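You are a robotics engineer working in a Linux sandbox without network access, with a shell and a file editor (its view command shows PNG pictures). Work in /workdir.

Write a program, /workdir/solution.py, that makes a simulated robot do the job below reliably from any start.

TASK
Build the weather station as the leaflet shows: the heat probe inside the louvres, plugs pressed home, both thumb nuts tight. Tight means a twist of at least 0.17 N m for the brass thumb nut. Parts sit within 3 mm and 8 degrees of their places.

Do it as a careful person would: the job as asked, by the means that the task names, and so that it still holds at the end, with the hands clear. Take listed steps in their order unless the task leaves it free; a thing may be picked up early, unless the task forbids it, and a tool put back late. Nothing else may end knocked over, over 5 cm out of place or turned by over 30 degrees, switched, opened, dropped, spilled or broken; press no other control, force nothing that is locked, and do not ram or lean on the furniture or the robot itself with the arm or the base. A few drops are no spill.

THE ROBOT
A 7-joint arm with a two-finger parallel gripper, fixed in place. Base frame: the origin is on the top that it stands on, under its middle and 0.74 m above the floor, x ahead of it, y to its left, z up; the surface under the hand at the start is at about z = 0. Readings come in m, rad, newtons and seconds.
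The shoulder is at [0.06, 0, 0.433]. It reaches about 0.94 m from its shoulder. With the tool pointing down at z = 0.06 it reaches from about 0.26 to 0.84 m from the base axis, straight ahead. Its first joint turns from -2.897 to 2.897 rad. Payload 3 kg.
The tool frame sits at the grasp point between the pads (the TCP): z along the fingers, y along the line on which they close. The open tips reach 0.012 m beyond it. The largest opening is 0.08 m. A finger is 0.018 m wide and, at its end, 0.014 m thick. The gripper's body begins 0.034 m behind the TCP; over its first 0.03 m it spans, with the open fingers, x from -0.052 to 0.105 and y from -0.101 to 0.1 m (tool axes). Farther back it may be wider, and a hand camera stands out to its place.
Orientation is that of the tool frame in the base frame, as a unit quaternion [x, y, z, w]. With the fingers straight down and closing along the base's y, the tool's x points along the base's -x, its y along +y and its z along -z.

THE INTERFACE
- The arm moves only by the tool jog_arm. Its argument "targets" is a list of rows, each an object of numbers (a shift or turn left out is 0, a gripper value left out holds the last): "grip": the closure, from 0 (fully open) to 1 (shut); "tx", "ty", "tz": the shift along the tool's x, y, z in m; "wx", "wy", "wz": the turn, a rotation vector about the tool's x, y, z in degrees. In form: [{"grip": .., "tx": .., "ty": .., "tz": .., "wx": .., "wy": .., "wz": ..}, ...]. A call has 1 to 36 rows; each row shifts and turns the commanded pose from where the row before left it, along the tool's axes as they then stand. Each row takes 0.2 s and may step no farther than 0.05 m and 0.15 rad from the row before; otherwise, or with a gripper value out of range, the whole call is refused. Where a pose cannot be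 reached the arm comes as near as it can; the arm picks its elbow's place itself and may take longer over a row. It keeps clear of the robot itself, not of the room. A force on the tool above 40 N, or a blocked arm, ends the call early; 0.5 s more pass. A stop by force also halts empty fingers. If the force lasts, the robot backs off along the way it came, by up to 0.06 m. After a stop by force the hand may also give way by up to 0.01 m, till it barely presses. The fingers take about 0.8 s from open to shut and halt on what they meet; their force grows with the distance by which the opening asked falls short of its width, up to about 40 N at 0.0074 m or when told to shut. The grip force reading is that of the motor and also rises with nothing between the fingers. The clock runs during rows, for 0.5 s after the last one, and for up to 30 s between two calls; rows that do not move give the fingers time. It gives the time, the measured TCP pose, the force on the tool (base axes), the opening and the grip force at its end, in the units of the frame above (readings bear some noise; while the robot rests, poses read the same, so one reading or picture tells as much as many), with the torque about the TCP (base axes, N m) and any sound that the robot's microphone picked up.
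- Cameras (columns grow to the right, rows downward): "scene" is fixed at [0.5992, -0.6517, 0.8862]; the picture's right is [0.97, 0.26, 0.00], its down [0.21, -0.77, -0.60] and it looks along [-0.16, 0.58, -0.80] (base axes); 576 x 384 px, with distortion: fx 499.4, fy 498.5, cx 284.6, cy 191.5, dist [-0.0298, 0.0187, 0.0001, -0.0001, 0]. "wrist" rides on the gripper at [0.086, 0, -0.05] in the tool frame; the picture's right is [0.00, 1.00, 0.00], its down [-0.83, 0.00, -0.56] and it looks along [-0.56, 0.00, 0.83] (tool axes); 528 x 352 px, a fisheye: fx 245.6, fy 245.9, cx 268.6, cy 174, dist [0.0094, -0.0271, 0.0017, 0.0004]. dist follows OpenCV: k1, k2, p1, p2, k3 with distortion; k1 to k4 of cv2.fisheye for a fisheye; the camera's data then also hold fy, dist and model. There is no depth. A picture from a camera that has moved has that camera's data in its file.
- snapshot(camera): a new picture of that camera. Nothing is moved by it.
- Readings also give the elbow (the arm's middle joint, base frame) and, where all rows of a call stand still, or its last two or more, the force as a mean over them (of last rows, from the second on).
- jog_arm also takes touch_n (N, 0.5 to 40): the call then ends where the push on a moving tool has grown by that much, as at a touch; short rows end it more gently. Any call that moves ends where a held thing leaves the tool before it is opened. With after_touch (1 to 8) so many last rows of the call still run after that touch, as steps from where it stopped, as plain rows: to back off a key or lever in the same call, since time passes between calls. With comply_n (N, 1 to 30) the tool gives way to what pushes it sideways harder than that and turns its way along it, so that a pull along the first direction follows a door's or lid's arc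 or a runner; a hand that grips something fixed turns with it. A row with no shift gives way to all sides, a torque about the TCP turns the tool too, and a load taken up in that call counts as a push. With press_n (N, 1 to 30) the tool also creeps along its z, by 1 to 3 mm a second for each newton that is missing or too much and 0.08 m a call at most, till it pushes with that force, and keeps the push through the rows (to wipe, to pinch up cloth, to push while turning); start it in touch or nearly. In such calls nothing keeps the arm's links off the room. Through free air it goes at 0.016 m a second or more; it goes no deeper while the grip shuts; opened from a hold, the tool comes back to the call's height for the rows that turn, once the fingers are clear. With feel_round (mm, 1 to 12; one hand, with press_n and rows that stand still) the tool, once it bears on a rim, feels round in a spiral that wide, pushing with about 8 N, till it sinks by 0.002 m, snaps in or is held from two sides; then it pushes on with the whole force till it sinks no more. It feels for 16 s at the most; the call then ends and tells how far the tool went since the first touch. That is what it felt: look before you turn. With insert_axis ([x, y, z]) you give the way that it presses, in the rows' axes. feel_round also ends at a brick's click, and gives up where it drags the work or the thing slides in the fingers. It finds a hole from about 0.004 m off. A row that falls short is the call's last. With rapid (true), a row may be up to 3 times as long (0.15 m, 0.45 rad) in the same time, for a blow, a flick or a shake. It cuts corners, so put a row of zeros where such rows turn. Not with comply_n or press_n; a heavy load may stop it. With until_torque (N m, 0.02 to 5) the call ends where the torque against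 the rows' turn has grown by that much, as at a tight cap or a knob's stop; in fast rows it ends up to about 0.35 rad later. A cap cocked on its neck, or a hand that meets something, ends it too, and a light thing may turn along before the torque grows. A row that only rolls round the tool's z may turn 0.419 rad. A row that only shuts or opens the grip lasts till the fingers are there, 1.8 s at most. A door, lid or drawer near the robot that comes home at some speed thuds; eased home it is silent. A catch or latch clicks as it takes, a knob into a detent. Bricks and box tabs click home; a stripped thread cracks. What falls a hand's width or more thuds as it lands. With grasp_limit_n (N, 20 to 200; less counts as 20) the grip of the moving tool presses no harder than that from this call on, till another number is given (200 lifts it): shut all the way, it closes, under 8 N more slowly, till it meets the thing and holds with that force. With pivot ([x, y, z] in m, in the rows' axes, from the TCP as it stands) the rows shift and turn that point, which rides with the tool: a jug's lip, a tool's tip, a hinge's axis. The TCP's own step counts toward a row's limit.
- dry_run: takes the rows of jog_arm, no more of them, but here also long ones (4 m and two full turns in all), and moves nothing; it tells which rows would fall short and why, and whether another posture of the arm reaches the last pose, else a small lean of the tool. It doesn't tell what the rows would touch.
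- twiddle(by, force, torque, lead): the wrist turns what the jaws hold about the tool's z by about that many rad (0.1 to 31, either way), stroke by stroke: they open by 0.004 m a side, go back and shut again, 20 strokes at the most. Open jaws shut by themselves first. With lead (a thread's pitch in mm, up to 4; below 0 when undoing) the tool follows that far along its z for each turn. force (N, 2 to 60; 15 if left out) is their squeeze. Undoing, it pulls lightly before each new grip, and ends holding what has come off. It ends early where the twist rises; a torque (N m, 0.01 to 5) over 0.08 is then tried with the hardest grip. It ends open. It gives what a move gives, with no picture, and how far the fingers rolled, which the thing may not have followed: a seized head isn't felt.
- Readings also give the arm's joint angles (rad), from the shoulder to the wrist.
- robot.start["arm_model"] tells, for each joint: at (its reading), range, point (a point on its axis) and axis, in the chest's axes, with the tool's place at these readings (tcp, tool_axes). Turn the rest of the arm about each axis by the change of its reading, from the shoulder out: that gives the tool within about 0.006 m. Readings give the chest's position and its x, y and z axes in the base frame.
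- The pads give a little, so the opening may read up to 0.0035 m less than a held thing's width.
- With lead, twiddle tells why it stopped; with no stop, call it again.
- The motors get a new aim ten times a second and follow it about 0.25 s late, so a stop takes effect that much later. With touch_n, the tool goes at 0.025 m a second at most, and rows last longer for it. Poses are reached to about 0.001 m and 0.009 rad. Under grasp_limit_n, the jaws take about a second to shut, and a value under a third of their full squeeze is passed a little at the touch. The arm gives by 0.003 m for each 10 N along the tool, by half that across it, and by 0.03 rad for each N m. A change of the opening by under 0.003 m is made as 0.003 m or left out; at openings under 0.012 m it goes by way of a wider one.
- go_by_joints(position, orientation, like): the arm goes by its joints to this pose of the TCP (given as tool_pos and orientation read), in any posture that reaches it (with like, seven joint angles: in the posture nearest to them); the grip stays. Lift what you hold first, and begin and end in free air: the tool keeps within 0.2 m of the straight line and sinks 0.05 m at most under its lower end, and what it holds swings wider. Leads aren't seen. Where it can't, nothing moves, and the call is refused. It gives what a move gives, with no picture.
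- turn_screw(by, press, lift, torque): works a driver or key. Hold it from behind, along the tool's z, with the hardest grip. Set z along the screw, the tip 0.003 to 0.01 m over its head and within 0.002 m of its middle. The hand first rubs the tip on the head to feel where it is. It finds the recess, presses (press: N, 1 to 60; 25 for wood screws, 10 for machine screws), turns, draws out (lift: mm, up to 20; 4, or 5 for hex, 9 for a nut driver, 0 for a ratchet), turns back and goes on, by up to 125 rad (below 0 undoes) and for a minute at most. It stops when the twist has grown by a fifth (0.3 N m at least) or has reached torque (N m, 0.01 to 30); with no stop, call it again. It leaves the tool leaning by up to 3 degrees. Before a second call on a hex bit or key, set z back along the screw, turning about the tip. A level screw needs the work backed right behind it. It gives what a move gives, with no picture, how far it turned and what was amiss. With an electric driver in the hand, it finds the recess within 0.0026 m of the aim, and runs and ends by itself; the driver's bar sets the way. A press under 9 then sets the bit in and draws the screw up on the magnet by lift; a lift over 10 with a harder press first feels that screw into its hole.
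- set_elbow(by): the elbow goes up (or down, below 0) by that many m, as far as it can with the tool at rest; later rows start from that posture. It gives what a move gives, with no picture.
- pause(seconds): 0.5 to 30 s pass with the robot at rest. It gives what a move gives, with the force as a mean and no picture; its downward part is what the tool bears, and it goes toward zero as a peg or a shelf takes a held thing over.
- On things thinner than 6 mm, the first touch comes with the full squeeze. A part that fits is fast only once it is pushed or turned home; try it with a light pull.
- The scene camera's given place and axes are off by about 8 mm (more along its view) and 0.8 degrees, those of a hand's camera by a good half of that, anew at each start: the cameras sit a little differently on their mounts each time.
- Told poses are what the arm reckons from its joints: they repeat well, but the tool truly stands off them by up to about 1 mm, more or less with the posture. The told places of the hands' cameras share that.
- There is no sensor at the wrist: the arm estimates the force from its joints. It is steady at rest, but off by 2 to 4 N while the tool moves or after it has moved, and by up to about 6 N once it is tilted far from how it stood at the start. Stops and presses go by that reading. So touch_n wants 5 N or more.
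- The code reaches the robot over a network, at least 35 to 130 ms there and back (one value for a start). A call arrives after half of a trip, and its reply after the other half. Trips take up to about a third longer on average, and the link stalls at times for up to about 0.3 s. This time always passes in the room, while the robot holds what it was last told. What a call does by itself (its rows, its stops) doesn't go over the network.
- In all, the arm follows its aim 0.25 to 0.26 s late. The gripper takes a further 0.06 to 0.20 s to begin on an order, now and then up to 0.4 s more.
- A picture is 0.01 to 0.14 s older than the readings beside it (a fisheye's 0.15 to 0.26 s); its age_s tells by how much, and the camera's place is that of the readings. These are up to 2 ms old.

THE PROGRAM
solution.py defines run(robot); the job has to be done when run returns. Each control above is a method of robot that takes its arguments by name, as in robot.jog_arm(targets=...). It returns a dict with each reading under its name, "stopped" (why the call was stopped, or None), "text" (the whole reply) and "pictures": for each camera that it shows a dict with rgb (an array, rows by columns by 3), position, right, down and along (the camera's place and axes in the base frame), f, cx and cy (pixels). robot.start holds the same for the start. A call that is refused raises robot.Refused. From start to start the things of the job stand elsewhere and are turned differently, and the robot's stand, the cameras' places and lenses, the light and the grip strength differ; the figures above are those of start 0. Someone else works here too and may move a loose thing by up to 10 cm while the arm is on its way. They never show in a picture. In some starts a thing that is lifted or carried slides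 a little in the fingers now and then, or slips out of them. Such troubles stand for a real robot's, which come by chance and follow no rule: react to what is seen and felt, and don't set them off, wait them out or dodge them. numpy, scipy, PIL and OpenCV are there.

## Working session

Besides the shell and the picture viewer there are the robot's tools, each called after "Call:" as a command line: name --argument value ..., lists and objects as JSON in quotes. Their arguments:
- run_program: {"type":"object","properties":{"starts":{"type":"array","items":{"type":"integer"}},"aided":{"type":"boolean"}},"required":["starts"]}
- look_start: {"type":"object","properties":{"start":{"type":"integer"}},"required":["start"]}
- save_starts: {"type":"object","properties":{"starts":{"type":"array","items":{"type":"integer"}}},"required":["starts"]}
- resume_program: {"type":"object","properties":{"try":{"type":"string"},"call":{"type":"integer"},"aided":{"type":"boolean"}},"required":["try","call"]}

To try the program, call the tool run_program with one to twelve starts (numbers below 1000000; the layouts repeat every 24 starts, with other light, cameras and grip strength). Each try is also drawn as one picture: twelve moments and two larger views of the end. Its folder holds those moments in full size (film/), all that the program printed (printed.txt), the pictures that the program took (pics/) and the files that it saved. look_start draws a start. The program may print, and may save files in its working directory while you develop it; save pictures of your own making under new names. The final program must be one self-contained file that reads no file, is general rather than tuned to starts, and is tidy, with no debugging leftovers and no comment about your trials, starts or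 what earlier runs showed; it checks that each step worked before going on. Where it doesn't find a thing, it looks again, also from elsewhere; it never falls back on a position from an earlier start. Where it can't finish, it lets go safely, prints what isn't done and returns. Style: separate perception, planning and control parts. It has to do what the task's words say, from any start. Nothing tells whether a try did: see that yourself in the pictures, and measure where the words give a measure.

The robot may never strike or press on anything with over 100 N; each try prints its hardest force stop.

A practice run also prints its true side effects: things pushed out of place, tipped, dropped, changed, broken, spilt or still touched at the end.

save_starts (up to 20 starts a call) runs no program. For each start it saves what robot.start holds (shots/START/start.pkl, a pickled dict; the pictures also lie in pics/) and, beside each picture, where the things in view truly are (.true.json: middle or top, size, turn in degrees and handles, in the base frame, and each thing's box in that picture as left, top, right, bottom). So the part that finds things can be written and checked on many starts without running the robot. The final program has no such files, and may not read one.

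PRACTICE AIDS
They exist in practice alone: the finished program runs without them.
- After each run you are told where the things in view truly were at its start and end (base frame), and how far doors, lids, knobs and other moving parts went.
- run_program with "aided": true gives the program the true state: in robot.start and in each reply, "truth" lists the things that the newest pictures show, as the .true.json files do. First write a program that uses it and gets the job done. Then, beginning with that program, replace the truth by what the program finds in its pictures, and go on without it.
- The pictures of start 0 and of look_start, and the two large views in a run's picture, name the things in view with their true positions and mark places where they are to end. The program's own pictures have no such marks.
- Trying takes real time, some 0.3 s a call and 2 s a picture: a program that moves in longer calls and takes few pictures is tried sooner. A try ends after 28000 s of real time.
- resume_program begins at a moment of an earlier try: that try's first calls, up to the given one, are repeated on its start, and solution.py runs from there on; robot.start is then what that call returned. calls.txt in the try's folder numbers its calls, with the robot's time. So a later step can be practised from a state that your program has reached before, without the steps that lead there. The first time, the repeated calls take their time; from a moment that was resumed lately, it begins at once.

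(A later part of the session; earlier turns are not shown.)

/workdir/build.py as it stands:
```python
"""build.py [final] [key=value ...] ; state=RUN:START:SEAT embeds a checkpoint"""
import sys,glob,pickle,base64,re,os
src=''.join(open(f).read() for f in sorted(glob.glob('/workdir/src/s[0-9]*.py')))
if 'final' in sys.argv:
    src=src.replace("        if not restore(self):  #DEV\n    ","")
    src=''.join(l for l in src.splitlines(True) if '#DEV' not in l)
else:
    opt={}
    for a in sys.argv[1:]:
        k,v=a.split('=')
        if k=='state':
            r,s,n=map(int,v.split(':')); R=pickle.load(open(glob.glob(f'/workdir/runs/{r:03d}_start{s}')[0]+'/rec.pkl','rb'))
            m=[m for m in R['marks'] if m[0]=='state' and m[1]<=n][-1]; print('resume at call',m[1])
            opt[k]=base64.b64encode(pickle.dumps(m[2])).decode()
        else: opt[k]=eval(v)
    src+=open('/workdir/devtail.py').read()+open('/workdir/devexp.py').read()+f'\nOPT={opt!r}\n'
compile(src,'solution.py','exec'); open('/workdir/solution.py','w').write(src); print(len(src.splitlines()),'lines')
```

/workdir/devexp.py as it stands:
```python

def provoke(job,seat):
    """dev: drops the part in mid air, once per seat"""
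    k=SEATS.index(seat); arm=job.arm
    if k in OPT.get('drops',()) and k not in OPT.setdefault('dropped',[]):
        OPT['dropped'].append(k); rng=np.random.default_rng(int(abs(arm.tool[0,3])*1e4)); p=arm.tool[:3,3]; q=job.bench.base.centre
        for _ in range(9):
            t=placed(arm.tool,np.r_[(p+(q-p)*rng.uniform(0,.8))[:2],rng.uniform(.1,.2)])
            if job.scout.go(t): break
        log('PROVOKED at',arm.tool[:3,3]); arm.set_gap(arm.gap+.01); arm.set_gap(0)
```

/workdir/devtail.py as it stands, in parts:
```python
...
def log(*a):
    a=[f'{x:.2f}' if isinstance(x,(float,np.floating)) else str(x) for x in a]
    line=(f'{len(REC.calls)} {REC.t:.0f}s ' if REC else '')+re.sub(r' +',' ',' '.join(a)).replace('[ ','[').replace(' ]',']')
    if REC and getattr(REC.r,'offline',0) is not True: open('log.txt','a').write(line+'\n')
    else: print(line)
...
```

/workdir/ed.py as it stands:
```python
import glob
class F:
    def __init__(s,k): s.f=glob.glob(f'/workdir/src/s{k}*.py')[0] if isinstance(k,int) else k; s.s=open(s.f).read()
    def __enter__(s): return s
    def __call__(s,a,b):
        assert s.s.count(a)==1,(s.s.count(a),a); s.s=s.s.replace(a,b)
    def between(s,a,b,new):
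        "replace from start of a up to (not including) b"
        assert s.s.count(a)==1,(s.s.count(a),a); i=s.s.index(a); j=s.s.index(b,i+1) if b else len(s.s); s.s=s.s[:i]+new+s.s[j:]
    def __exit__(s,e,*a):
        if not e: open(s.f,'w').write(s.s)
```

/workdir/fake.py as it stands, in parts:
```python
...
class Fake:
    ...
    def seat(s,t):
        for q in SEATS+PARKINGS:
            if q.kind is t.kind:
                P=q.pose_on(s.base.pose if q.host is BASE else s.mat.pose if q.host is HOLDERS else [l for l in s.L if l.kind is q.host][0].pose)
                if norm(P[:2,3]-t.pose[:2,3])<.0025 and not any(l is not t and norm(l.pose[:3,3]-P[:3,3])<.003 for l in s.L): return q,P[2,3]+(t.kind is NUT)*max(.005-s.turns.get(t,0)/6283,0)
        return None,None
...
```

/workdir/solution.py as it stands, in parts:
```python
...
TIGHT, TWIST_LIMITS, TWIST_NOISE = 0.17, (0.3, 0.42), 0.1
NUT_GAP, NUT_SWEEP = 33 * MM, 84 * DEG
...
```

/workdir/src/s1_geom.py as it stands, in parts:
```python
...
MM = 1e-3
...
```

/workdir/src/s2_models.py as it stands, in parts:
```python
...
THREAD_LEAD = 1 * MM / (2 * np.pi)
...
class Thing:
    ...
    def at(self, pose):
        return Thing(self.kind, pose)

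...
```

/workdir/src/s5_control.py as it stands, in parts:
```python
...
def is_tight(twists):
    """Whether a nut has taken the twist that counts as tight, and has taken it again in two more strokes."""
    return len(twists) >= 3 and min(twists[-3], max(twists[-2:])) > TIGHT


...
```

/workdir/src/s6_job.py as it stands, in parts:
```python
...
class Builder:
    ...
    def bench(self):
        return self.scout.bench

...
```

```bash
cd /workdir && cat > /tmp/e.py <<'EOF'
import sys; sys.path.insert(0,'/workdir')
from ed import F
with F(5) as r:
    r('''    """Whether a nut has taken the twist that counts as tight, and has taken it again in two more strokes."""
    return len(twists) >= 3 and min(twists[-3], max(twists[-2:])) > TIGHT
''','''    """Whether a nut has taken the twist that counts as tight in three of the latest strokes; one reading is too noisy."""
    return sum(twist > TIGHT for twist in twists[-6:]) >= 3
''')
with F(6) as r:
    r("arm, scout, bench, twists = self.arm, self.scout, self.bench, []","arm, scout, bench, twists, height = self.arm, self.scout, self.bench, [], np.inf")
    r('''            height = bench.built[seat][2, 3] - seat.at[2] * MM
            if not nut or (height < 2 * MM and is_tight(twists)):
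                return bool(nut)
            strokes = min(int((height - 0.6 * MM) / THREAD_LEAD / NUT_SWEEP) // 3 * 3, 15)
''','''            former, height = height, bench.built[seat][2, 3] - seat.at[2] * MM
            log("nut", height / MM, len(twists))  #DEV
            if not nut or (height < 3 * MM and is_tight(twists)):
                return bool(nut)
            runs_free = height > 3 * MM or height < former - 0.4 * MM
            strokes = min(int((height - 0.8 * MM) / THREAD_LEAD / NUT_SWEEP) // 3 * 3, 15) if runs_free else 0
''')
EOF
python /tmp/e.py && python build.py && cat fake.py && grep -n '"nut"' src/*.py
```

```text
2607 lines
"""offline stand-in robot: python fake.py START [key=value]; quick=1 skips survey; drop=N drops part at Nth carry; move=N shoves part"""
from dv import *
import dv
exec(compile(open('devexp.py').read(),'devexp.py','exec'),dv.__dict__)
INK=np.vstack([np.linspace(a,b,9) for k in CELL_PRINT for a,b in zip(k,k[1:])])
def layout(s):
    T=[]
    for u in sum([tr.truth(int(d.split('/')[-1])) for d in glob.glob('shots/*') if int(d.split('/')[-1])%24==s%24],[])+sum([d['T'] for d in pickle.load(open('surv.pkl','rb')) if d['s']==s%24],[]):
        if u['name'] in NAMES and 'centre' in u and not any(v['name']==u['name'] and norm(np.subtract(v['centre'],u['centre']))<.02 for v in T): T.append(u)
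    mat=Thing(MAT,tframe(T)@shift(-0.15,0.115,0)); L=[unpk(f) for f in pickle.load(open('found.pkl','rb')).get(s%24,[]) if f[0] in ('solar panel',) or f[0] in('logger board',) ]
    L+=[tthing(u) for u in T if NAMES[u['name']] not in [l.kind for l in L]]
    for k,at in ((AERIAL,(90,-122,7)),(SOLAR,(280,-5,7)),(NUT,(0,-115,6)),(NUT,(-90,-115,6)),(LOUVRE,(-278,-10,6)),(LOUVRE,(-278,-105,6))):
        if sum(l.kind is k for l in L)<sum(q.kind is k for q in SEATS): L.append(Thing(k,mat.pose@shift(np.array(at)*MM)))
    return mat,L
class Fake:
    offline=True
    class Refused(Exception): pass
    def __init__(s,n):
        s.start=pickle.load(open(f'shots/{n}/start.pkl','rb')); s.mat,s.L=layout(n); s.base=Thing(BASE,s.mat.pose@BASE_ON_MAT); s.T=s.A=toolof(s.start); s.kin=Kinematics(s.start)
        s.q=np.array([s.start['joint angles']]); s.gap=.08; s.held=None; s.t=0; s.cam=Camera(s.start['pictures']['wrist'],s.T); s.start['pictures']['wrist']=s.snapshot('wrist')['pictures']['wrist']; s.F=0; s.fast=set(); s.carries=0; s.rng=np.random.default_rng(OPT.get('seed',0)); s.turns={}
    def snapshot(s,camera):
        C=s.T@s.cam.mount; rays=s.cam.rays; zb=np.full(rays.shape[:2],9.); im=np.zeros(rays.shape,np.float32)+PAINTS['table'][:3]; g=s.gap/MM
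        pads=Shape([box(p,17.5,o-i,-5,11.1,(0,sd*(g+i+o)/2)) for sd in(-1,1) for p,i,o in(("black",0,8.9),("white",8.9,14.1))])
        for sh,P in [(t.shape,t.pose) for t in s.L+[s.mat,s.base,Thing(HOLDERS,s.mat.pose)]]+[(pads,s.T)]:
            V=inverse(P)@C; e=V[:3,3]
            for so in sh.solids:
                c=apply(inverse(V),so.centre); m=np.nonzero(rays@np.float32(unit(c))>(np.sqrt(1-(so.radius/norm(c))**2) if so.radius<norm(c) else -1)); r=rays[m]@np.float32(V[:3,:3].T)
                rate=r@np.float32(so.normals.T); re_=np.float32(so.offsets-so.normals@e)/(rate+1e-12); en=np.where(rate<0,re_,0); f=en.argmax(1); en=en.max(1,initial=0); ok=(en<np.where(rate>0,re_,9).min(1))&(en<zb[m])&(en>0)
                col=np.outer(0.8+0.2*(so.normals[f]@P[2,:3]),PAINTS[so.paint][:3]); hit=e+r*en[:,None]
                for rim in sh.rims: col[np.all((hit>rim.min(0)-1e-4)&(hit<rim.max(0)+1e-4),1)&(norm(hit-rim.mean(0))<norm(rim[0]-rim.mean(0)))]*=.4
                if sh is CELL.shape and len(hit): col[cKDTree(np.c_[INK,np.full(len(INK),22)]*MM).query(hit)[0]<.001]=200
                m=(m[0][ok],m[1][ok]); zb[m]=en[ok]; im[m]=col[ok]
        d=dict(s.start['pictures']['wrist'],rgb=np.uint8(np.clip(blurred(im,.8)+np.random.randn(*im.shape)*1.5,0,255)),position=C[:3,3],right=C[:3,0],down=C[:3,1],along=C[:3,2])
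        return dict(pictures={'wrist':d},text='',stopped=None)
    def seat(s,t):
        for q in SEATS+PARKINGS:
            if q.kind is t.kind:
                P=q.pose_on(s.base.pose if q.host is BASE else s.mat.pose if q.host is HOLDERS else [l for l in s.L if l.kind is q.host][0].pose)
                if norm(P[:2,3]-t.pose[:2,3])<.0025 and not any(l is not t and norm(l.pose[:3,3]-P[:3,3])<.003 for l in s.L): return q,P[2,3]+(t.kind is NUT)*max(.005-s.turns.get(t,0)/6283,0)
        return None,None
    def reply(s,stop=None,heard=''):
        return dict(time_s=s.t,tool_pos=list(s.T[:3,3]),orientation=list(Rotation.from_matrix(s.T[:3,:3]).as_quat()),ft_force=[0,0,s.F],moment=[0,0,0],finger_gap=s.gap,gripper_force=0,stopped=stop,text=heard and 'heard: '+heard,pictures={},**{'joint angles':list(s.q[0])})
    def fall(s,t):
        R=sum([t.kind.rests[g] for g in('upright','stable')],[])
        while 1:
            t.pose=placed(turn(Z*s.rng.uniform(0,7))@R[s.rng.integers(len(R))],t.pose[:3,3]+s.rng.normal(size=3)*.02); t.pose[2,3]-=height_over_ground(t,s.mat)
            if not overlap(t,[l for l in s.L+[s.base] if l is not t]): break
        print('  FAKE: dropped',t.kind.name,t.centre,tilt_of(t.pose)/DEG)
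    def jog_arm(s,targets,touch_n=40,until_torque=None,press_n=None,**o):
        assert 1<=len(targets)<=36; heard=''; import json; json.dumps([targets,o])
        for r in targets:
            v=np.array([r.get(k,0) for k in('tx','ty','tz','wx','wy','wz')],float); v[3:]*=DEG; assert norm(v[:3])<=.05 and norm(v[3:])<=(.15 if np.any(v[:5]) else .419),r
            s.t+=.2; s.A=s.A@shift(v[:3])@turn(v[3:]); s.T=s.A; s.q,sh=s.kin.solve(s.T[None],s.q,25); s.F=0
            if sh[0]>.003: print('  FAKE: short',sh)
            if 'grip' in r:
                g=.08*(1-r['grip'])
                if s.held and g>s.gap+.001:
                    t=s.held[0]; s.held=None; q,z=s.seat(t); t.pose[2,3]=z if q else t.pose[2,3]-height_over_ground(t,s.mat)
                if not s.held:
                    for t in s.L:
                        c=apply(inverse(s.T)@t.pose,t.shape.cloud); c=c[(abs(c[:,0])<.009)&(c[:,2]>-.005)&(c[:,2]<.011)&(abs(c[:,1])<s.gap/2+.001),1]
                        if len(c) and np.ptp(c)>g: g=np.ptp(c)-.0007; s.held=(t,shift(0,-(c.max()+c.min())/2,0)@inverse(s.T)@t.pose); s.carries+=1; s.way=0; break
                    s.gap=g
            if s.held:
                t=s.held[0]; t.pose=s.T@s.held[1]; q,z=s.seat(t); s.way+=norm(v[:3])
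                if q and (t.pose[2,3]<z or t in s.fast):
                    s.F=(z-t.pose[2,3])*3200; s.T=shift(Z*(z-t.pose[2,3]))@s.T; t.pose[2,3]=z
                    if q.plug and t not in s.fast and s.F>12: s.fast.add(t); heard='snap'
                    if abs(s.F)>touch_n: s.A=s.T; return s.reply('changed by',heard)
                if q and t.kind is NUT and t.pose[2,3]<z+.002:
                    s.turns[t]=s.turns.get(t,0)+v[5]
                    if s.turns[t]>31.4 and until_torque: return s.reply('the torque rose')
                if s.carries in np.ravel(OPT.get('drop',-1)) and s.way>.12: s.fall(t); s.held=None; s.gap=0; return s.reply('the held thing left the tool','thud')
        return s.reply(None,heard)
    def twiddle(s,**k): s.held=None; return s.reply('twist')
    def set_elbow(s,by):
        for _ in range(30):
            q=s.q.copy(); q[0,2]*=.9; q,sh=s.kin.solve(s.T[None],q,25)
            if sh[0]<.001 and abs(s.q[0,2])>.35: s.q=q
        return s.reply()
    def pause(s,seconds): return s.reply()
if __name__=='__main__':
    OPT.update({a.split('=')[0]:eval(a.split('=')[1]) for a in sys.argv[2:]}); R=Fake(int(sys.argv[1]))
    if 'quick' in OPT:
        built={}
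        for i,q in enumerate(SEATS[:OPT['quick']]):
            t=[l for l in R.L if l.kind is q.kind and l not in built.values()][0]; t.pose=q.pose_on(R.base.pose if q.host is BASE else [l for l in R.L if l.kind is q.host][0].pose); built[i]=t
        OPT['state']=base64.b64encode(pickle.dumps(dict(mat=pk(R.mat),base=pk(R.base),loose=[pk(t) for t in R.L if t not in built.values()],built={i:inverse(R.base.pose)@t.pose for i,t in built.items()},mount=R.cam.mount,told=R.cam.mount,gains=R.cam.gains)))
    for k in np.ravel(OPT.get('move',[])):
        t=[l for l in R.L if l.kind is SEATS[k].kind][0]; P=t.pose
        while t.pose is P or overlap(t,[l for l in R.L+[R.base] if l is not t]): t.pose=shift(*unit(R.rng.normal(size=2))*.09,0)@P; t.pose[2,3]-=height_over_ground(t,R.mat)
    if OPT.get('blind'):
        def near(kind,p): return min([l for l in R.L if l.kind is kind],key=lambda l:norm(l.centre-p))
        Scout.picture=lambda s:1; Scout.track_station=lambda s,p,roam=0:bool(p); Scout.locate_seat=lambda s,seat,goal,p:goal; Scout.locate_held=lambda s,p:True; Scout.is_seated=lambda s,seat,p:True
        def search(s,kind,place,distance,reach):
            P=s.look(place,(-50,62,distance),(5,90,distance),(60,62,distance)); t=near(kind,place); return (1,t.at(t.pose.copy())) if P else (0,None)
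        Scout.search=search
        def confirm(s,part,p): part.pose=near(part.kind,part.centre).twin_near(part.pose)
        Builder.confirm=confirm
        def mn(seated,p,o): t=near(NUT,seated.centre); return t.at(placed(t.pose,np.r_[t.pose[:2,3],R.seat(t)[1]]))
        dv.measure_nut=mn
    run(R)
src/s3_vision.py:669:    log("nut", score, mmdeg(seated, nut)[:3], vs_truth(nut)); show("nut", nut, pictures, others)  #DEV
src/s6_job.py:556:            log("nut", height / MM, len(twists))  #DEV
```

```bash
cd /workdir && sed -i '/log("nut", height \/ MM, len(twists))/d' src/s6_job.py && python build.py && ls shots && cat pl.sh && (time timeout 560 python -u fake.py 5 quick=0 stop=3 > /tmp/f1.txt 2>&1 &) ; cd /workdir; time timeout 560 python -u fake.py 5 quick=10 > /tmp/f2.txt 2>&1; tail -30 /tmp/f1.txt | cut -c1-200; echo ------; tail -60 /tmp/f2.txt | cut -c1-200
```

```text
2606 lines
0
1
10
103
11
12
13
14
15
16
17
18
19
2
20
21
22
23
24
25
26
27
28
29
3
30
31
34
35
36
37
38
4
40
42
48
5
50
55
58
6
60
62
64
66
7
79
8
82
86
88
9
90
#!/bin/bash
# plan-only run of layouts
printf '%s\n' "$@" | xargs -P${PAR:-2} -I{} sh -c 'timeout ${TMO:-280} python -u fake.py {} quick=0 blind=1 > /tmp/p{}.txt 2>&1'
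for l in "$@"; do echo -n "$l: "; awk '/=====/{st=$4} /SETBACK/{$1=$2=$3=""; printf "[%s%s]", st, substr($0,3,28)} /set down/{printf "(sd%s)",st} /FAKE: short/{printf "S%s",st} /Error|Not done|END/{printf " %s", $0}' /tmp/p$l.txt | cut -c1-330; echo; done
45 61s base 0.74 [-0. 0. -0. -0. 0. 0.]
49 65s poke [0. 0. 5.] 0.00
49 65s poke [0. 0. 5.] 0.00
50 66s poke [0. 0. 0.24] 0.00
51 66s  s 0.2/4
52 67s  s 0.2/7
53 68s  s 0.2/11
54 68s  ~ ['heard: snap']
54 68s  s 0.2/14
58 71s ===== 2 logger board real 40 cpu 40
58 71s plan 30
62 79s take cost 1.48 w 28 open 40 lean 20 pitch 20 at [0. 0. 19.]
62 79s seen 1.33 0.87 [-0. 0. 0.1 0. 0.3 0.] 
65 83s seen 1.33 0.86 [0. -0. -0.1 0.2 0. 0.] 
66 83s shut 27.32
68 85s held [0.76 0.75 0.71 0.71 0.71 0.71] [0.2 0. -0.1 -0. -0.2 -0.1]
72 89s held [0.8 0.79 0.75 0.75 0.75 0.74] [0.2 0. -0.2 -0.1 -0.1 -0.1]
72 89s base 0.77 [0. 0. 0. -0. -0. 0.]
74 91s held [0.79 0.78 0.74 0.75 0.74 0.75] [0.1 -0. 0. 0. 0.2 0.]
74 91s base 0.79 [-0. 0. -0. 0. 0. -0.]
78 94s poke [0. 0. 3.] 0.00
78 94s poke [0. 0. 3.] 0.00
79 95s poke [0. 0. 0.34] 0.00
80 96s  s 0.3/4
81 96s  s 0.3/7
82 97s  s 0.3/11
83 97s  ~ ['heard: snap']
83 97s  s 0.3/14
87 101s ===== 3 cell pack real 52 cpu 52
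87 101s END real 52 cpu 52
------
366 529s seen 1.27 0.78 [0. 0. -0. 0.1 -0.1 0.] 
369 533s seen 1.34 0.90 [-0. -0. 0.1 -0. -0. 0.] 
370 533s shut 13.32
372 535s held [0.85 0.83 0.8 0.8 0.36 0.78] [0. -0. -0.1 0.1 -0. -0.]
376 539s held [0.79 0.77 0.74 0.74 0.74 0.73] [0. -0. -0. 0. 0. 0.]
376 539s base 0.67 [-0.1 0. -0. -0. 0.1 -0.]
376 539s host 0.60 [0. -0. -0.2 0.3 0. -0.]
378 541s held [0.83 0.82 0.78 0.78 0.78 0.77] [0. 0. -0. -0. 0. 0.]
378 541s base 0.68 [-0.1 0. 0.1 -0. 0. 0.]
378 541s host 0.60 [0.1 -0. -0.3 0.3 -0. -0.]
382 544s poke [-0.01 0.04 8.] 0.00
382 544s poke [-0.01 0.04 8.] 0.00
383 546s poke [0. 0. 0.29] 0.00
384 547s  s 0.3/4
385 547s  s 0.3/7
386 548s  s 0.3/11
387 548s  ~ ['heard: snap']
387 548s  s 0.3/14
391 552s ===== 16 wind vane real 213 cpu 214
391 552s plan 312
395 557s take cost 0.44 w 16 open 28 lean 10 pitch 10 at [0. 0. 22.]
395 557s seen 1.21 0.74 [-0. -0. -0. -0.1 -0. 0.] 
398 560s seen 1.26 0.82 [-0. 0. 0. 0. -0.1 0.] 
399 561s shut 15.22
401 563s held [0.79 0.77 0.74 0.74 0.74 0.74] [0.1 -0. -0.1 -0.3 -0. -0.3]
406 574s held [0.79 0.77 0.74 0.74 0.74 0.74] [0. 0. -0. -0. 0. 0.]
406 574s base 0.70 [0.2 -0.2 -0.2 0.1 -0.1 0.1]
406 574s host 0.72 [-0. 0.1 -0.2 0.4 0.3 -0.1]
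408 575s held [0.79 0.77 0.74 0.74 0.74 0.74] [0. 0. 0. 0. -0. -0.1]
408 575s base 0.69 [0. 0. 0. -0. 0. -0.]
408 575s host 0.69 [0.1 0. -0. 0.3 0.2 -0.1]
412 579s poke [0.03 -0.05 7.] 0.00
412 579s poke [0.03 -0.05 7.] 0.00
413 580s poke [-0. -0. 0.26] 0.00
414 581s  s 0.3/4
415 581s  s 0.3/7
416 582s  s 0.3/11
420 584s base 0.64 [-0. 0. -0. 0. 0. -0.1]
420 584s after 0.71 [-0.1 0.1 0.1 -0.2 0. -0.3] 
420 584s ===== 17 cup wheel real 229 cpu 231
420 584s plan 742
424 591s take cost 0.48 w 16 open 28 lean 18 pitch 0 at [0. 0. 26.]
424 591s seen 1.14 0.74 [0. -0. -0. -0. -0. 0.1] 
427 594s seen 1.14 0.72 [-0. 0. 0. -0. -0. -0.] 
428 594s shut 15.22
430 596s held [0.59 0.57 0.54 0.54 0.54 0.54] [0. -0. -0. -0.1 0.1 0.]
434 603s held [0.59 0.57 0.53 0.53 0.53 0.53] [0. -0. -0. -0. 0.1 0.]
434 603s base 0.58 [-0. 0. 0. -0. 0.1 0.]
434 603s host 0.70 [0. -0.1 -0. -0. 0.1 -0.]
436 605s held [0.55 0.53 0.47 0.46 0.46 0.46] [0. -0. -0. 0. -0.1 -0.]
436 605s base 0.62 [-0. -0. 0. -0. -0. -0.]
436 605s host 0.73 [0.1 -0. -0. 0.2 0.1 -0.]
440 608s poke [-0.02 0.02 7.] 0.00
440 608s poke [-0.02 0.02 7.] 0.00
441 610s poke [-0. -0. 0.07] 0.00
442 611s  s 0.1/10
446 613s base 0.63 [0.1 -0. -0. -0. 0. -0.]
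446 613s after 0.69 [0.1 0. -0. 0.2 -0.1 -0.1] 
The weather station is built.
448 616s END real 245 cpu 246
real	0m53.057s
user	0m51.038s
sys	0m0.774s

real	4m6.355s
user	4m4.147s
sys	0m2.093s
```

```bash
cd /workdir && free -m; cat /sys/fs/cgroup/memory.max /sys/fs/cgroup/memory.peak 2>/dev/null; cat devtail.py | head -80; /usr/bin/time -v python -u fake.py 9 stop=1 2>&1 | grep -E "Maximum res|END|Error|SETBACK|Not done|Traceback" 
```

```text
               total        used        free      shared  buff/cache   available
Mem:            3984         329        3332          13         562        3655
Swap:              0           0           0


# ---- development tail ----
import pickle, time, traceback, base64, os, re
np.set_printoptions(suppress=True, linewidth=200, precision=2)
NAMES={'purple cell pack':CELL,'screen louvre':LOUVRE,'screen roof':ROOF,'cup wheel':CUP_WHEEL,'wind vane':VANE,'heat probe':PROBE,'smoke sniffer':SNIFFER,'logger board':LOGGER,'radio module':RADIO,'brass thumb nut':NUT,'cross arm':CROSS_ARM,'stub aerial':AERIAL,'solar panel':SOLAR}
KINDS={k.name:k for k in list(NAMES.values())+[BASE,HOLDERS,MAT]}
class Rec:
    def __init__(s,robot): s.r=robot; s.start=robot.start; s.Refused=robot.Refused; s.calls=[]; s.truth=robot.start.get('truth',[]); s.t=robot.start['time_s']; s.marks=[]; s.t0=time.time()
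    def __getattr__(s,name):
        def call(**kw):
            try: r=getattr(s.r,name)(**kw)
            except s.Refused as e: s.calls.append((name,kw,{'refused':str(e)})); raise
            k=dict(r); k['pictures']={c:{a:b for a,b in p.items() if a!='rgb'} for c,p in r.get('pictures',{}).items()}
            s.calls.append((name,kw,k)); s.t=r.get('time_s',s.t)
            for p in r.get('pictures',{}).values(): p['n']=len(s.calls)
            if r.get('pictures') and 'truth' in r: s.truth=r['truth']
            snd=[l for l in r.get('text','').split('\n') if re.search('sound|heard|microph',l,re.I)]
            if snd: log('   ~',snd)
            return r
        return call
REC=None
def log(*a):
    a=[f'{x:.2f}' if isinstance(x,(float,np.floating)) else str(x) for x in a]
    line=(f'{len(REC.calls)} {REC.t:.0f}s ' if REC else '')+re.sub(r' +',' ',' '.join(a)).replace('[ ','[').replace(' ]',']')
    if REC and getattr(REC.r,'offline',0) is not True: open('log.txt','a').write(line+'\n')
    else: print(line)
def mmdeg(a,b,axes=None):
    c=a.shape.centre if isinstance(a,Thing) else 0*X
    pa=getattr(a,'pose',a); pb=b.twin_near(pa) if isinstance(b,Thing) else b
    st=step_between(pa,pb,c)
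    if axes is not None: st=np.kron(np.eye(2),axes[:3,:3].T@pa[:3,:3])@st
    return (st/doubt(1,1).diagonal()).round(1)
def vs_truth(t):
    c=[u for u in (REC.truth if REC else []) if NAMES.get(u['name']) is t.kind]
    if not c: return ''
    u=min(c,key=lambda u:norm(t.centre-u['centre'])); z=apply(t.pose,t.shape.corners)[:,2]
    return f"T d={((t.centre-u['centre'])*1000).round(1)} yaw {wrap(heading_of(t.pose)/DEG-u['yaw'],360/max(t.kind.symmetry,2*(t.kind is VANE))):.1f} tilt {tilt_of(t.pose)/DEG:.0f}/{u['tilt']}"
def describe(b):
    g=b.tool
    return f'cost {b.cost:.2f} w {b.grasp.width*1000:.0f} open {b.opening*1000:.0f} lean {np.arcsin(g[2,0])/DEG:.0f} pitch {np.arctan2(b.grasp.tool[2,0],-b.grasp.tool[2,2])/DEG:.0f} at {(apply(b.grasp.tool,Z*PAD_MIDDLE)/MM).round()}'
def extra(r):
    return [l.split('; the commanded')[0][:160] for l in r['text'].split('\n') if l.strip() and not re.match(r'(stops so far|time_s|tool_pos|orientation|ft_force|moment|finger_gap|gripper_force|joint angles|elbow|chest|mean force|joints allow)',l)]
def pk(t): return t and (t.kind.name,t.pose.copy())
def unpk(t): return t and Thing(KINDS[t[0]],t[1].copy())
def show(tag,thing,pictures,others,also=None):
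    if REC: REC.marks.append(('show',len(REC.calls),tag,pk(thing),[(p.data.get('n',0),p.tool,p.gap,[pk(l) for l in p.load]) for p in pictures],[pk(o) for o in others],pk(also)))
def state_of(job):
    b,c=job.bench,job.arm.camera
    return dict(mat=pk(b.mat),base=pk(b.base),loose=[pk(t) for t in b.loose],built={SEATS.index(s):t.copy() for s,t in b.built.items()},mount=c.mount,gains=c.gains,told=c.told_mount)
def checkpoint(job,seat):
    log('=====',SEATS.index(seat),seat.kind.name,f'real {time.time()-REC.t0:.0f} cpu {time.process_time():.0f}'); REC.marks.append(('state',len(REC.calls),state_of(job)))
    if SEATS.index(seat)>=OPT.get('stop',99): raise KeyboardInterrupt
def restore(job,st=None):
    st=st or (OPT.get('state') and pickle.loads(base64.b64decode(OPT['state'])))
    if not st: return False
    job.scout.bench=b=Bench(unpk(st['mat'])); b.loose=[unpk(t) for t in st['loose']]; b.built={SEATS[i]:t for i,t in st['built'].items()}; b.base=unpk(st['base'])
    c=job.arm.camera; job.done=list(b.built); c.mount,c.gains,c.told_mount=st['mount'],st['gains'],st['told']; return True
plain_run=run
def run(robot):
    global REC
    REC=Rec(robot)
    if 'wrist' not in robot.start.get('pictures',{}) or 'tool_pos' not in robot.start:
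        REC.start={**robot.start,**REC.jog_arm(targets=[{}]),**REC.snapshot(camera='wrist'),'arm_model':robot.start.get('arm_model',OPT.get('arm_model'))}
    try: plain_run(REC)
    except KeyboardInterrupt: pass
    except Exception: log(traceback.format_exc()); print(traceback.format_exc()[-400:])
    finally:
        log('END',f'real {time.time()-REC.t0:.0f} cpu {time.process_time():.0f}')
        if getattr(robot,'offline',0) is not True: pickle.dump(dict(start=REC.start,calls=REC.calls,marks=REC.marks),open('rec.pkl','wb'))
```

Call:
run_program --starts '[147,149,150,153,154,163,165,166,167,168]'

```text
start 147: the program ran to its end; ended at 1731 s after 808 calls; force stops 0; side effects: none; picture: runs/021_start147/film.png
truly, at the start (base frame, m): purple cell pack middle [0.678, 0.16, 0.017], turned 145.0 degrees; screen louvre middle [0.34, 0.162, 0.011], turned 86.0 degrees; screen louvre middle [0.147, 0.3, 0.014], turned 0.0 degrees; screen louvre middle [0.172, 0.413, 0.014], turned -70.0 degrees; screen louvre middle [0.367, 0.028, 0.008], turned -95.0 degrees; screen louvre middle [0.259, 0.368, 0.014], turned 90.0 degrees; screen roof middle [0.37, 0.41, 0.021], turned 0.0 degrees; cup wheel middle [0.718, 0.487, 0.017], turned 59.0 degrees; wind vane middle [0.619, 0.435, 0.022], turned -45.0 degrees; heat probe middle [0.575, 0.195, 0.039], turned 0.0 degrees; smoke sniffer middle [0.508, 0.101, 0.013], turned -133.0 degrees; logger board middle [0.562, 0.242, 0.016], turned 17.0 degrees; radio module middle [0.621, 0.25, 0.014], turned 84.0 degrees; brass thumb nut middle [0.442, 0.085, 0.007], turned 108.0 degrees; brass thumb nut middle [0.747, 0.196, 0.013], turned 11.0 degrees; cross arm middle [0.51, 0.41, 0.037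], turned 0.0 degrees
truly, at the end (base frame, m): purple cell pack middle [0.506, 0.262, 0.027], turned 1.0 degrees; screen louvre middle [0.384, 0.285, 0.065], turned 0.0 degrees; screen louvre middle [0.384, 0.285, 0.08], turned 0.0 degrees; screen louvre middle [0.384, 0.286, 0.035], turned -179.0 degrees; screen louvre middle [0.384, 0.285, 0.095], turned -180.0 degrees; screen louvre middle [0.384, 0.286, 0.05], turned 0.0 degrees; screen roof middle [0.384, 0.285, 0.117], turned 0.0 degrees; cup wheel middle [0.347, 0.286, 0.182], turned 2.0 degrees; wind vane middle [0.435, 0.286, 0.182], turned 0.0 degrees; smoke sniffer middle [0.384, 0.243, 0.03], turned -129.0 degrees; logger board middle [0.464, 0.266, 0.03], turned 1.0 degrees; radio module middle [0.464, 0.266, 0.044], turned 3.0 degrees; brass thumb nut middle [0.348, 0.285, 0.125], turned 80.0 degrees; brass thumb nut middle [0.42, 0.286, 0.125], turned -69.0 degrees; cross arm middle [0.384, 0.285, 0.148], turned 1.0 degrees; stub aerial middle [0.46, 0.326, 0.059], turned -29.0 degrees
The weather station is built.

start 149: the simulator could not run this start; take another

start 150: the program ran to its end; ended at 1605 s after 759 calls; force stops 0; side effects: none; picture: runs/021_start150/film.png
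truly, at the start (base frame, m): purple cell pack middle [0.783, 0.224, 0.017], turned -113.0 degrees; screen louvre middle [0.247, 0.205, 0.014], turned 0.0 degrees; screen louvre middle [0.247, 0.3, 0.014], turned 0.0 degrees; screen louvre middle [0.247, 0.395, 0.014], turned 0.0 degrees; screen louvre middle [0.382, 0.113, 0.008], turned 157.0 degrees; screen louvre middle [0.359, 0.368, 0.014], turned 90.0 degrees; screen roof middle [0.47, 0.41, 0.021], turned 0.0 degrees; cup wheel middle [0.788, 0.411, 0.022], turned 0.0 degrees; wind vane middle [0.718, 0.331, 0.022], turned -162.0 degrees; heat probe middle [0.675, 0.195, 0.039], turned 0.0 degrees; smoke sniffer middle [0.57, 0.103, 0.013], turned -46.0 degrees; logger board middle [0.661, 0.252, 0.016], turned 27.0 degrees; radio module middle [0.74, 0.275, 0.016], turned 0.0 degrees; brass thumb nut middle [0.774, 0.03, 0.007], turned -164.0 degrees; brass thumb nut middle [0.617, 0.114, 0.007], turned 89.0 degrees; cross arm middle [0.61, 0.41, 0.037], turned 0.0 degrees
truly, at the end (base frame, m): purple cell pack middle [0.607, 0.262, 0.027], turned 0.0 degrees; screen louvre middle [0.485, 0.286, 0.095], turned 0.0 degrees; screen louvre middle [0.484, 0.286, 0.065], turned 0.0 degrees; screen louvre middle [0.485, 0.286, 0.035], turned 0.0 degrees; screen louvre middle [0.485, 0.286, 0.08], turned 180.0 degrees; screen louvre middle [0.484, 0.286, 0.05], turned 0.0 degrees; screen roof middle [0.485, 0.286, 0.117], turned 0.0 degrees; cup wheel middle [0.436, 0.279, 0.182], turned -120.0 degrees; wind vane middle [0.536, 0.286, 0.182], turned 0.0 degrees; smoke sniffer middle [0.485, 0.243, 0.03], turned -152.0 degrees; logger board middle [0.565, 0.266, 0.03], turned 0.0 degrees; radio module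 middle [0.565, 0.266, 0.044], turned 179.0 degrees; brass thumb nut middle [0.521, 0.286, 0.125], turned 173.0 degrees; brass thumb nut middle [0.449, 0.286, 0.125], turned 18.0 degrees; cross arm middle [0.485, 0.286, 0.148], turned 0.0 degrees; stub aerial middle [0.561, 0.326, 0.059], turned -15.0 degrees
The weather station is built.

start 153: the program ran to its end; ended at 1752 s after 837 calls; force stops 0; side effects: none; picture: runs/021_start153/film.png
truly, at the start (base frame, m): purple cell pack middle [0.603, 0.026, 0.011], turned 117.0 degrees; screen louvre middle [0.197, 0.205, 0.014], turned 0.0 degrees; screen louvre middle [0.197, 0.3, 0.014], turned 0.0 degrees; screen louvre middle [0.222, 0.4, 0.014], turned -91.0 degrees; screen louvre middle [0.355, 0.099, 0.008], turned -126.0 degrees; screen louvre middle [0.309, 0.368, 0.014], turned 90.0 degrees; screen roof middle [0.42, 0.41, 0.021], turned 0.0 degrees; cup wheel middle [0.777, 0.426, 0.022], turned -10.0 degrees; wind vane middle [0.684, 0.354, 0.022], turned -95.0 degrees; heat probe middle [0.625, 0.195, 0.039], turned 0.0 degrees; smoke sniffer middle [0.376, 0.205, 0.019], turned 114.0 degrees; logger board middle [0.613, 0.325, 0.018], turned -176.0 degrees; radio module middle [0.673, 0.285, 0.013], turned -167.0 degrees; brass thumb nut middle [0.492, 0.105, 0.007], turned 163.0 degrees; brass thumb nut middle [0.461, 0.17, 0.013], turned -45.0 degrees; cross arm middle [0.56, 0.41, 0.037], turned 0.0 degrees
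truly, at the end (base frame, m): purple cell pack middle [0.555, 0.261, 0.027], turned 0.0 degrees; screen louvre middle [0.434, 0.285, 0.095], turned 179.0 degrees; screen louvre middle [0.433, 0.285, 0.065], turned -1.0 degrees; screen louvre middle [0.433, 0.285, 0.05], turned 179.0 degrees; screen louvre middle [0.434, 0.285, 0.08], turned 179.0 degrees; screen louvre middle [0.433, 0.285, 0.035], turned -1.0 degrees; screen roof middle [0.433, 0.285, 0.117], turned -1.0 degrees; cup wheel middle [0.384, 0.278, 0.182], turned -120.0 degrees; wind vane middle [0.484, 0.285, 0.182], turned -1.0 degrees; smoke sniffer middle [0.433, 0.243, 0.03], turned -23.0 degrees; logger board middle [0.513, 0.265, 0.03], turned 179.0 degrees; radio module middle [0.513, 0.265, 0.044], turned 1.0 degrees; brass thumb nut middle [0.397, 0.286, 0.125], turned 135.0 degrees; brass thumb nut middle [0.469, 0.285, 0.125], turned -133.0 degrees; cross arm middle [0.433, 0.285, 0.148], turned 0.0 degrees; stub aerial middle [0.509, 0.325, 0.059], turned -17.0 degrees
The weather station is built.

start 154: the program ran to its end; ended at 1576 s after 752 calls; force stops 0; side effects: none; picture: runs/021_start154/film.png
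truly, at the start (base frame, m): purple cell pack middle [0.613, 0.032, 0.011], turned -70.0 degrees; screen louvre middle [0.348, 0.089, 0.008], turned -145.0 degrees; screen louvre middle [0.147, 0.3, 0.014], turned 0.0 degrees; screen louvre middle [0.147, 0.395, 0.014], turned 0.0 degrees; screen louvre middle [0.259, 0.23, 0.014], turned 90.0 degrees; screen louvre middle [0.259, 0.368, 0.014], turned 90.0 degrees; screen roof middle [0.37, 0.41, 0.021], turned 0.0 degrees; cup wheel middle [0.728, 0.395, 0.022], turned 148.0 degrees; wind vane middle [0.613, 0.394, 0.022], turned 174.0 degrees; heat probe middle [0.575, 0.195, 0.039], turned 0.0 degrees; smoke sniffer middle [0.506, 0.108, 0.013], turned -57.0 degrees; logger board middle [0.58, 0.275, 0.019], turned 0.0 degrees; radio module middle [0.602, 0.33, 0.014], turned 118.0 degrees; brass thumb nut middle [0.451, 0.143, 0.01], turned -5.0 degrees; brass thumb nut middle [0.702, 0.102, 0.007], turned -65.0 degrees; cross arm middle [0.51, 0.41, 0.037], turned 0.0 degrees
truly, at the end (base frame, m): purple cell pack middle [0.505, 0.263, 0.027], turned 0.0 degrees; screen louvre middle [0.384, 0.287, 0.095], turned -180.0 degrees; screen louvre middle [0.384, 0.287, 0.065], turned 0.0 degrees; screen louvre middle [0.383, 0.287, 0.05], turned 0.0 degrees; screen louvre middle [0.384, 0.287, 0.08], turned 0.0 degrees; screen louvre middle [0.383, 0.287, 0.035], turned 0.0 degrees; screen roof middle [0.384, 0.287, 0.117], turned 0.0 degrees; cup wheel middle [0.346, 0.288, 0.182], turned -1.0 degrees; wind vane middle [0.434, 0.287, 0.182], turned 0.0 degrees; smoke sniffer middle [0.384, 0.244, 0.03], turned -62.0 degrees; logger board middle [0.464, 0.267, 0.03], turned 180.0 degrees; radio module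 middle [0.464, 0.267, 0.044], turned -2.0 degrees; brass thumb nut middle [0.348, 0.287, 0.125], turned -115.0 degrees; brass thumb nut middle [0.42, 0.287, 0.125], turned -86.0 degrees; cross arm middle [0.384, 0.287, 0.148], turned 0.0 degrees; stub aerial middle [0.46, 0.327, 0.059], turned -29.0 degrees
The weather station is built.

start 163: the program ran to its end; ended at 2037 s after 935 calls; force stops 0; side effects: none; picture: runs/021_start163/film.png
truly, at the start (base frame, m): purple cell pack middle [0.502, 0.176, 0.017], turned -51.0 degrees; screen louvre middle [0.197, 0.205, 0.014], turned 0.0 degrees; screen louvre middle [0.197, 0.3, 0.014], turned 0.0 degrees; screen louvre middle [0.197, 0.395, 0.014], turned 0.0 degrees; screen louvre middle [0.309, 0.23, 0.014], turned 90.0 degrees; screen louvre middle [0.309, 0.368, 0.014], turned 90.0 degrees; screen roof middle [0.42, 0.41, 0.021], turned 0.0 degrees; cup wheel middle [0.783, 0.457, 0.022], turned 53.0 degrees; wind vane middle [0.633, 0.345, 0.022], turned 4.0 degrees; heat probe middle [0.625, 0.195, 0.039], turned 0.0 degrees; smoke sniffer middle [0.581, 0.14, 0.013], turned 161.0 degrees; logger board middle [0.63, 0.275, 0.019], turned 0.0 degrees; radio module middle [0.688, 0.257, 0.015], turned 157.0 degrees; brass thumb nut middle [0.394, 0.16, 0.013], turned -6.0 degrees; brass thumb nut middle [0.413, 0.103, 0.007], turned 2.0 degrees; cross arm middle [0.56, 0.41, 0.037], turned 0.0 degrees
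truly, at the end (base frame, m): purple cell pack middle [0.556, 0.262, 0.027], turned -1.0 degrees; screen louvre middle [0.435, 0.286, 0.08], turned 179.0 degrees; screen louvre middle [0.435, 0.286, 0.095], turned -1.0 degrees; screen louvre middle [0.435, 0.286, 0.05], turned -1.0 degrees; screen louvre middle [0.435, 0.286, 0.065], turned -1.0 degrees; screen louvre middle [0.435, 0.286, 0.035], turned -1.0 degrees; screen roof middle [0.435, 0.287, 0.117], turned -1.0 degrees; cup wheel middle [0.385, 0.28, 0.182], turned -120.0 degrees; wind vane middle [0.485, 0.287, 0.182], turned -1.0 degrees; smoke sniffer middle [0.434, 0.243, 0.03], turned -176.0 degrees; logger board middle [0.514, 0.266, 0.03], turned -1.0 degrees; radio module middle [0.514, 0.266, 0.044], turned 178.0 degrees; brass thumb nut middle [0.398, 0.287, 0.125], turned -98.0 degrees; brass thumb nut middle [0.47, 0.286, 0.125], turned -49.0 degrees; cross arm middle [0.435, 0.287, 0.148], turned 0.0 degrees; stub aerial middle [0.511, 0.326, 0.059], turned -16.0 degrees
The weather station is built.

start 165: the program ran to its end; ended at 1787 s after 825 calls; force stops 0; side effects: none; picture: runs/021_start165/film.png
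truly, at the start (base frame, m): purple cell pack middle [0.743, 0.208, 0.017], turned -73.0 degrees; screen louvre middle [0.298, 0.045, 0.008], turned 126.0 degrees; screen louvre middle [0.147, 0.3, 0.014], turned 0.0 degrees; screen louvre middle [0.131, 0.478, 0.011], turned -149.0 degrees; screen louvre middle [0.259, 0.23, 0.014], turned 90.0 degrees; screen louvre middle [0.259, 0.368, 0.014], turned 90.0 degrees; screen roof middle [0.37, 0.41, 0.021], turned 0.0 degrees; cup wheel middle [0.707, 0.48, 0.016], turned 180.0 degrees; wind vane middle [0.607, 0.374, 0.022], turned 90.0 degrees; heat probe middle [0.575, 0.195, 0.039], turned 0.0 degrees; smoke sniffer middle [0.55, 0.158, 0.019], turned 159.0 degrees; logger board middle [0.559, 0.298, 0.017], turned 17.0 degrees; radio module middle [0.568, 0.371, 0.014], turned -89.0 degrees; brass thumb nut middle [0.558, 0.04, 0.007], turned 77.0 degrees; brass thumb nut middle [0.429, 0.088, 0.007], turned 103.0 degrees; cross arm middle [0.51, 0.41, 0.037], turned 0.0 degrees
truly, at the end (base frame, m): purple cell pack middle [0.505, 0.262, 0.027], turned 0.0 degrees; screen louvre middle [0.383, 0.286, 0.095], turned -180.0 degrees; screen louvre middle [0.383, 0.286, 0.065], turned 0.0 degrees; screen louvre middle [0.383, 0.287, 0.05], turned -180.0 degrees; screen louvre middle [0.383, 0.286, 0.08], turned 0.0 degrees; screen louvre middle [0.383, 0.286, 0.035], turned 0.0 degrees; screen roof middle [0.383, 0.286, 0.117], turned 0.0 degrees; cup wheel middle [0.332, 0.292, 0.182], turned 120.0 degrees; wind vane middle [0.433, 0.287, 0.182], turned 1.0 degrees; smoke sniffer middle [0.383, 0.243, 0.03], turned 170.0 degrees; logger board middle [0.463, 0.266, 0.03], turned -179.0 degrees; radio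 module middle [0.463, 0.266, 0.044], turned -179.0 degrees; brass thumb nut middle [0.347, 0.286, 0.125], turned 59.0 degrees; brass thumb nut middle [0.419, 0.286, 0.125], turned 70.0 degrees; cross arm middle [0.383, 0.286, 0.148], turned 1.0 degrees; stub aerial middle [0.459, 0.326, 0.059], turned -16.0 degrees
The weather station is built.

start 166: the program ran to its end; ended at 1636 s after 748 calls; force stops 0; side effects: none; picture: runs/021_start166/film.png
truly, at the start (base frame, m): purple cell pack middle [0.509, 0.142, 0.016], turned 152.0 degrees; screen louvre middle [0.299, 0.02, 0.008], turned 70.0 degrees; screen louvre middle [0.097, 0.3, 0.014], turned 0.0 degrees; screen louvre middle [0.108, 0.396, 0.014], turned -94.0 degrees; screen louvre middle [0.209, 0.23, 0.014], turned 90.0 degrees; screen louvre middle [0.209, 0.368, 0.014], turned 90.0 degrees; screen roof middle [0.32, 0.41, 0.021], turned 0.0 degrees; cup wheel middle [0.658, 0.42, 0.022], turned -7.0 degrees; wind vane middle [0.574, 0.344, 0.022], turned -73.0 degrees; heat probe middle [0.525, 0.195, 0.039], turned 0.0 degrees; smoke sniffer middle [0.471, 0.041, 0.013], turned -170.0 degrees; logger board middle [0.522, 0.236, 0.016], turned 103.0 degrees; radio module middle [0.529, 0.321, 0.014], turned 7.0 degrees; brass thumb nut middle [0.31, 0.142, 0.008], turned -139.0 degrees; brass thumb nut middle [0.687, 0.102, 0.007], turned 151.0 degrees; cross arm middle [0.46, 0.41, 0.037], turned 0.0 degrees
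truly, at the end (base frame, m): purple cell pack middle [0.456, 0.263, 0.027], turned 0.0 degrees; screen louvre middle [0.333, 0.286, 0.065], turned 0.0 degrees; screen louvre middle [0.333, 0.285, 0.095], turned -180.0 degrees; screen louvre middle [0.333, 0.287, 0.035], turned 180.0 degrees; screen louvre middle [0.333, 0.286, 0.08], turned -180.0 degrees; screen louvre middle [0.333, 0.286, 0.05], turned 0.0 degrees; screen roof middle [0.333, 0.285, 0.117], turned 0.0 degrees; cup wheel middle [0.284, 0.278, 0.182], turned -119.0 degrees; wind vane middle [0.384, 0.286, 0.182], turned 0.0 degrees; smoke sniffer middle [0.333, 0.243, 0.03], turned -93.0 degrees; logger board middle [0.413, 0.266, 0.03], turned -179.0 degrees; radio module middle [0.413, 0.266, 0.044], turned -178.0 degrees; brass thumb nut middle [0.297, 0.286, 0.125], turned 112.0 degrees; brass thumb nut middle [0.369, 0.286, 0.125], turned 137.0 degrees; cross arm middle [0.333, 0.285, 0.148], turned 0.0 degrees; solar panel middle [0.455, 0.32, 0.043], turned 0.0 degrees
The weather station is built.

start 167: the program ran to its end; ended at 1658 s after 769 calls; force stops 0; side effects: none; picture: runs/021_start167/film.png
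truly, at the start (base frame, m): purple cell pack middle [0.739, 0.141, 0.016], turned 29.0 degrees; screen louvre middle [0.247, 0.205, 0.014], turned 0.0 degrees; screen louvre middle [0.247, 0.3, 0.014], turned 0.0 degrees; screen louvre middle [0.241, 0.465, 0.014], turned 4.0 degrees; screen louvre middle [0.378, 0.132, 0.011], turned 103.0 degrees; screen louvre middle [0.359, 0.368, 0.014], turned 90.0 degrees; screen roof middle [0.47, 0.41, 0.021], turned 0.0 degrees; cup wheel middle [0.788, 0.411, 0.022], turned 0.0 degrees; wind vane middle [0.707, 0.374, 0.022], turned 90.0 degrees; heat probe middle [0.675, 0.195, 0.039], turned 0.0 degrees; smoke sniffer middle [0.825, 0.237, 0.019], turned -165.0 degrees; logger board middle [0.666, 0.328, 0.018], turned 17.0 degrees; radio module middle [0.7, 0.27, 0.015], turned 97.0 degrees; brass thumb nut middle [0.686, 0.141, 0.008], turned 60.0 degrees; brass thumb nut middle [0.594, 0.141, 0.01], turned -99.0 degrees; cross arm middle [0.61, 0.41, 0.037], turned 0.0 degrees
truly, at the end (base frame, m): purple cell pack middle [0.606, 0.262, 0.027], turned 0.0 degrees; screen louvre middle [0.484, 0.286, 0.095], turned 0.0 degrees; screen louvre middle [0.484, 0.286, 0.065], turned 0.0 degrees; screen louvre middle [0.484, 0.286, 0.05], turned 0.0 degrees; screen louvre middle [0.484, 0.286, 0.08], turned 0.0 degrees; screen louvre middle [0.484, 0.286, 0.035], turned 0.0 degrees; screen roof middle [0.484, 0.286, 0.117], turned 0.0 degrees; cup wheel middle [0.435, 0.278, 0.182], turned -120.0 degrees; wind vane middle [0.534, 0.286, 0.182], turned 0.0 degrees; smoke sniffer middle [0.483, 0.243, 0.03], turned -82.0 degrees; logger board middle [0.563, 0.266, 0.03], turned 0.0 degrees; radio module middle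 [0.563, 0.266, 0.044], turned 1.0 degrees; brass thumb nut middle [0.519, 0.286, 0.125], turned -44.0 degrees; brass thumb nut middle [0.447, 0.286, 0.125], turned -11.0 degrees; cross arm middle [0.484, 0.286, 0.148], turned 0.0 degrees; stub aerial middle [0.56, 0.326, 0.059], turned -16.0 degrees
The weather station is built.

start 168: the program ran to its end; ended at 1634 s after 780 calls; force stops 0; side effects: none; picture: runs/021_start168/film.png
truly, at the start (base frame, m): purple cell pack middle [0.447, -0.251, 0.015], turned -91.0 degrees; screen louvre middle [0.189, -0.062, 0.008], turned 20.0 degrees; screen louvre middle [0.281, 0.144, 0.014], turned -45.0 degrees; screen louvre middle [0.348, 0.211, 0.014], turned -45.0 degrees; screen louvre middle [0.31, 0.015, 0.014], turned 45.0 degrees; screen louvre middle [0.408, 0.112, 0.014], turned 45.0 degrees; screen roof middle [0.516, 0.064, 0.021], turned -45.0 degrees; cup wheel middle [0.761, -0.154, 0.022], turned 89.0 degrees; wind vane middle [0.671, -0.045, 0.022], turned -52.0 degrees; heat probe middle [0.509, -0.233, 0.039], turned -45.0 degrees; smoke sniffer middle [0.384, -0.12, 0.019], turned -145.0 degrees; logger board middle [0.576, -0.222, 0.016], turned 155.0 degrees; radio module middle [0.622, -0.191, 0.014], turned -77.0 degrees; brass thumb nut middle [0.259, -0.17, 0.007], turned -48.0 degrees; brass thumb nut middle [0.349, -0.086, 0.013], turned 126.0 degrees; cross arm middle [0.615, -0.035, 0.037], turned -45.0 degrees
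truly, at the end (base frame, m): purple cell pack middle [0.508, -0.137, 0.027], turned -45.0 degrees; screen louvre middle [0.437, -0.035, 0.095], turned -45.0 degrees; screen louvre middle [0.438, -0.035, 0.065], turned -45.0 degrees; screen louvre middle [0.437, -0.035, 0.05], turned 135.0 degrees; screen louvre middle [0.437, -0.035, 0.08], turned -45.0 degrees; screen louvre middle [0.438, -0.034, 0.035], turned -45.0 degrees; screen roof middle [0.438, -0.035, 0.117], turned -44.0 degrees; cup wheel middle [0.398, -0.006, 0.182], turned -164.0 degrees; wind vane middle [0.474, -0.071, 0.182], turned -45.0 degrees; smoke sniffer middle [0.407, -0.065, 0.03], turned -179.0 degrees; logger board middle [0.48, -0.105, 0.03], turned -44.0 degrees; radio module middle [0.48, -0.105, 0.044], turned 136.0 degrees; brass thumb nut middle [0.463, -0.06, 0.125], turned -79.0 degrees; brass thumb nut middle [0.412, -0.009, 0.125], turned 24.0 degrees; cross arm middle [0.438, -0.035, 0.148], turned -44.0 degrees; stub aerial middle [0.52, -0.06, 0.059], turned -59.0 degrees
The weather station is built.
```

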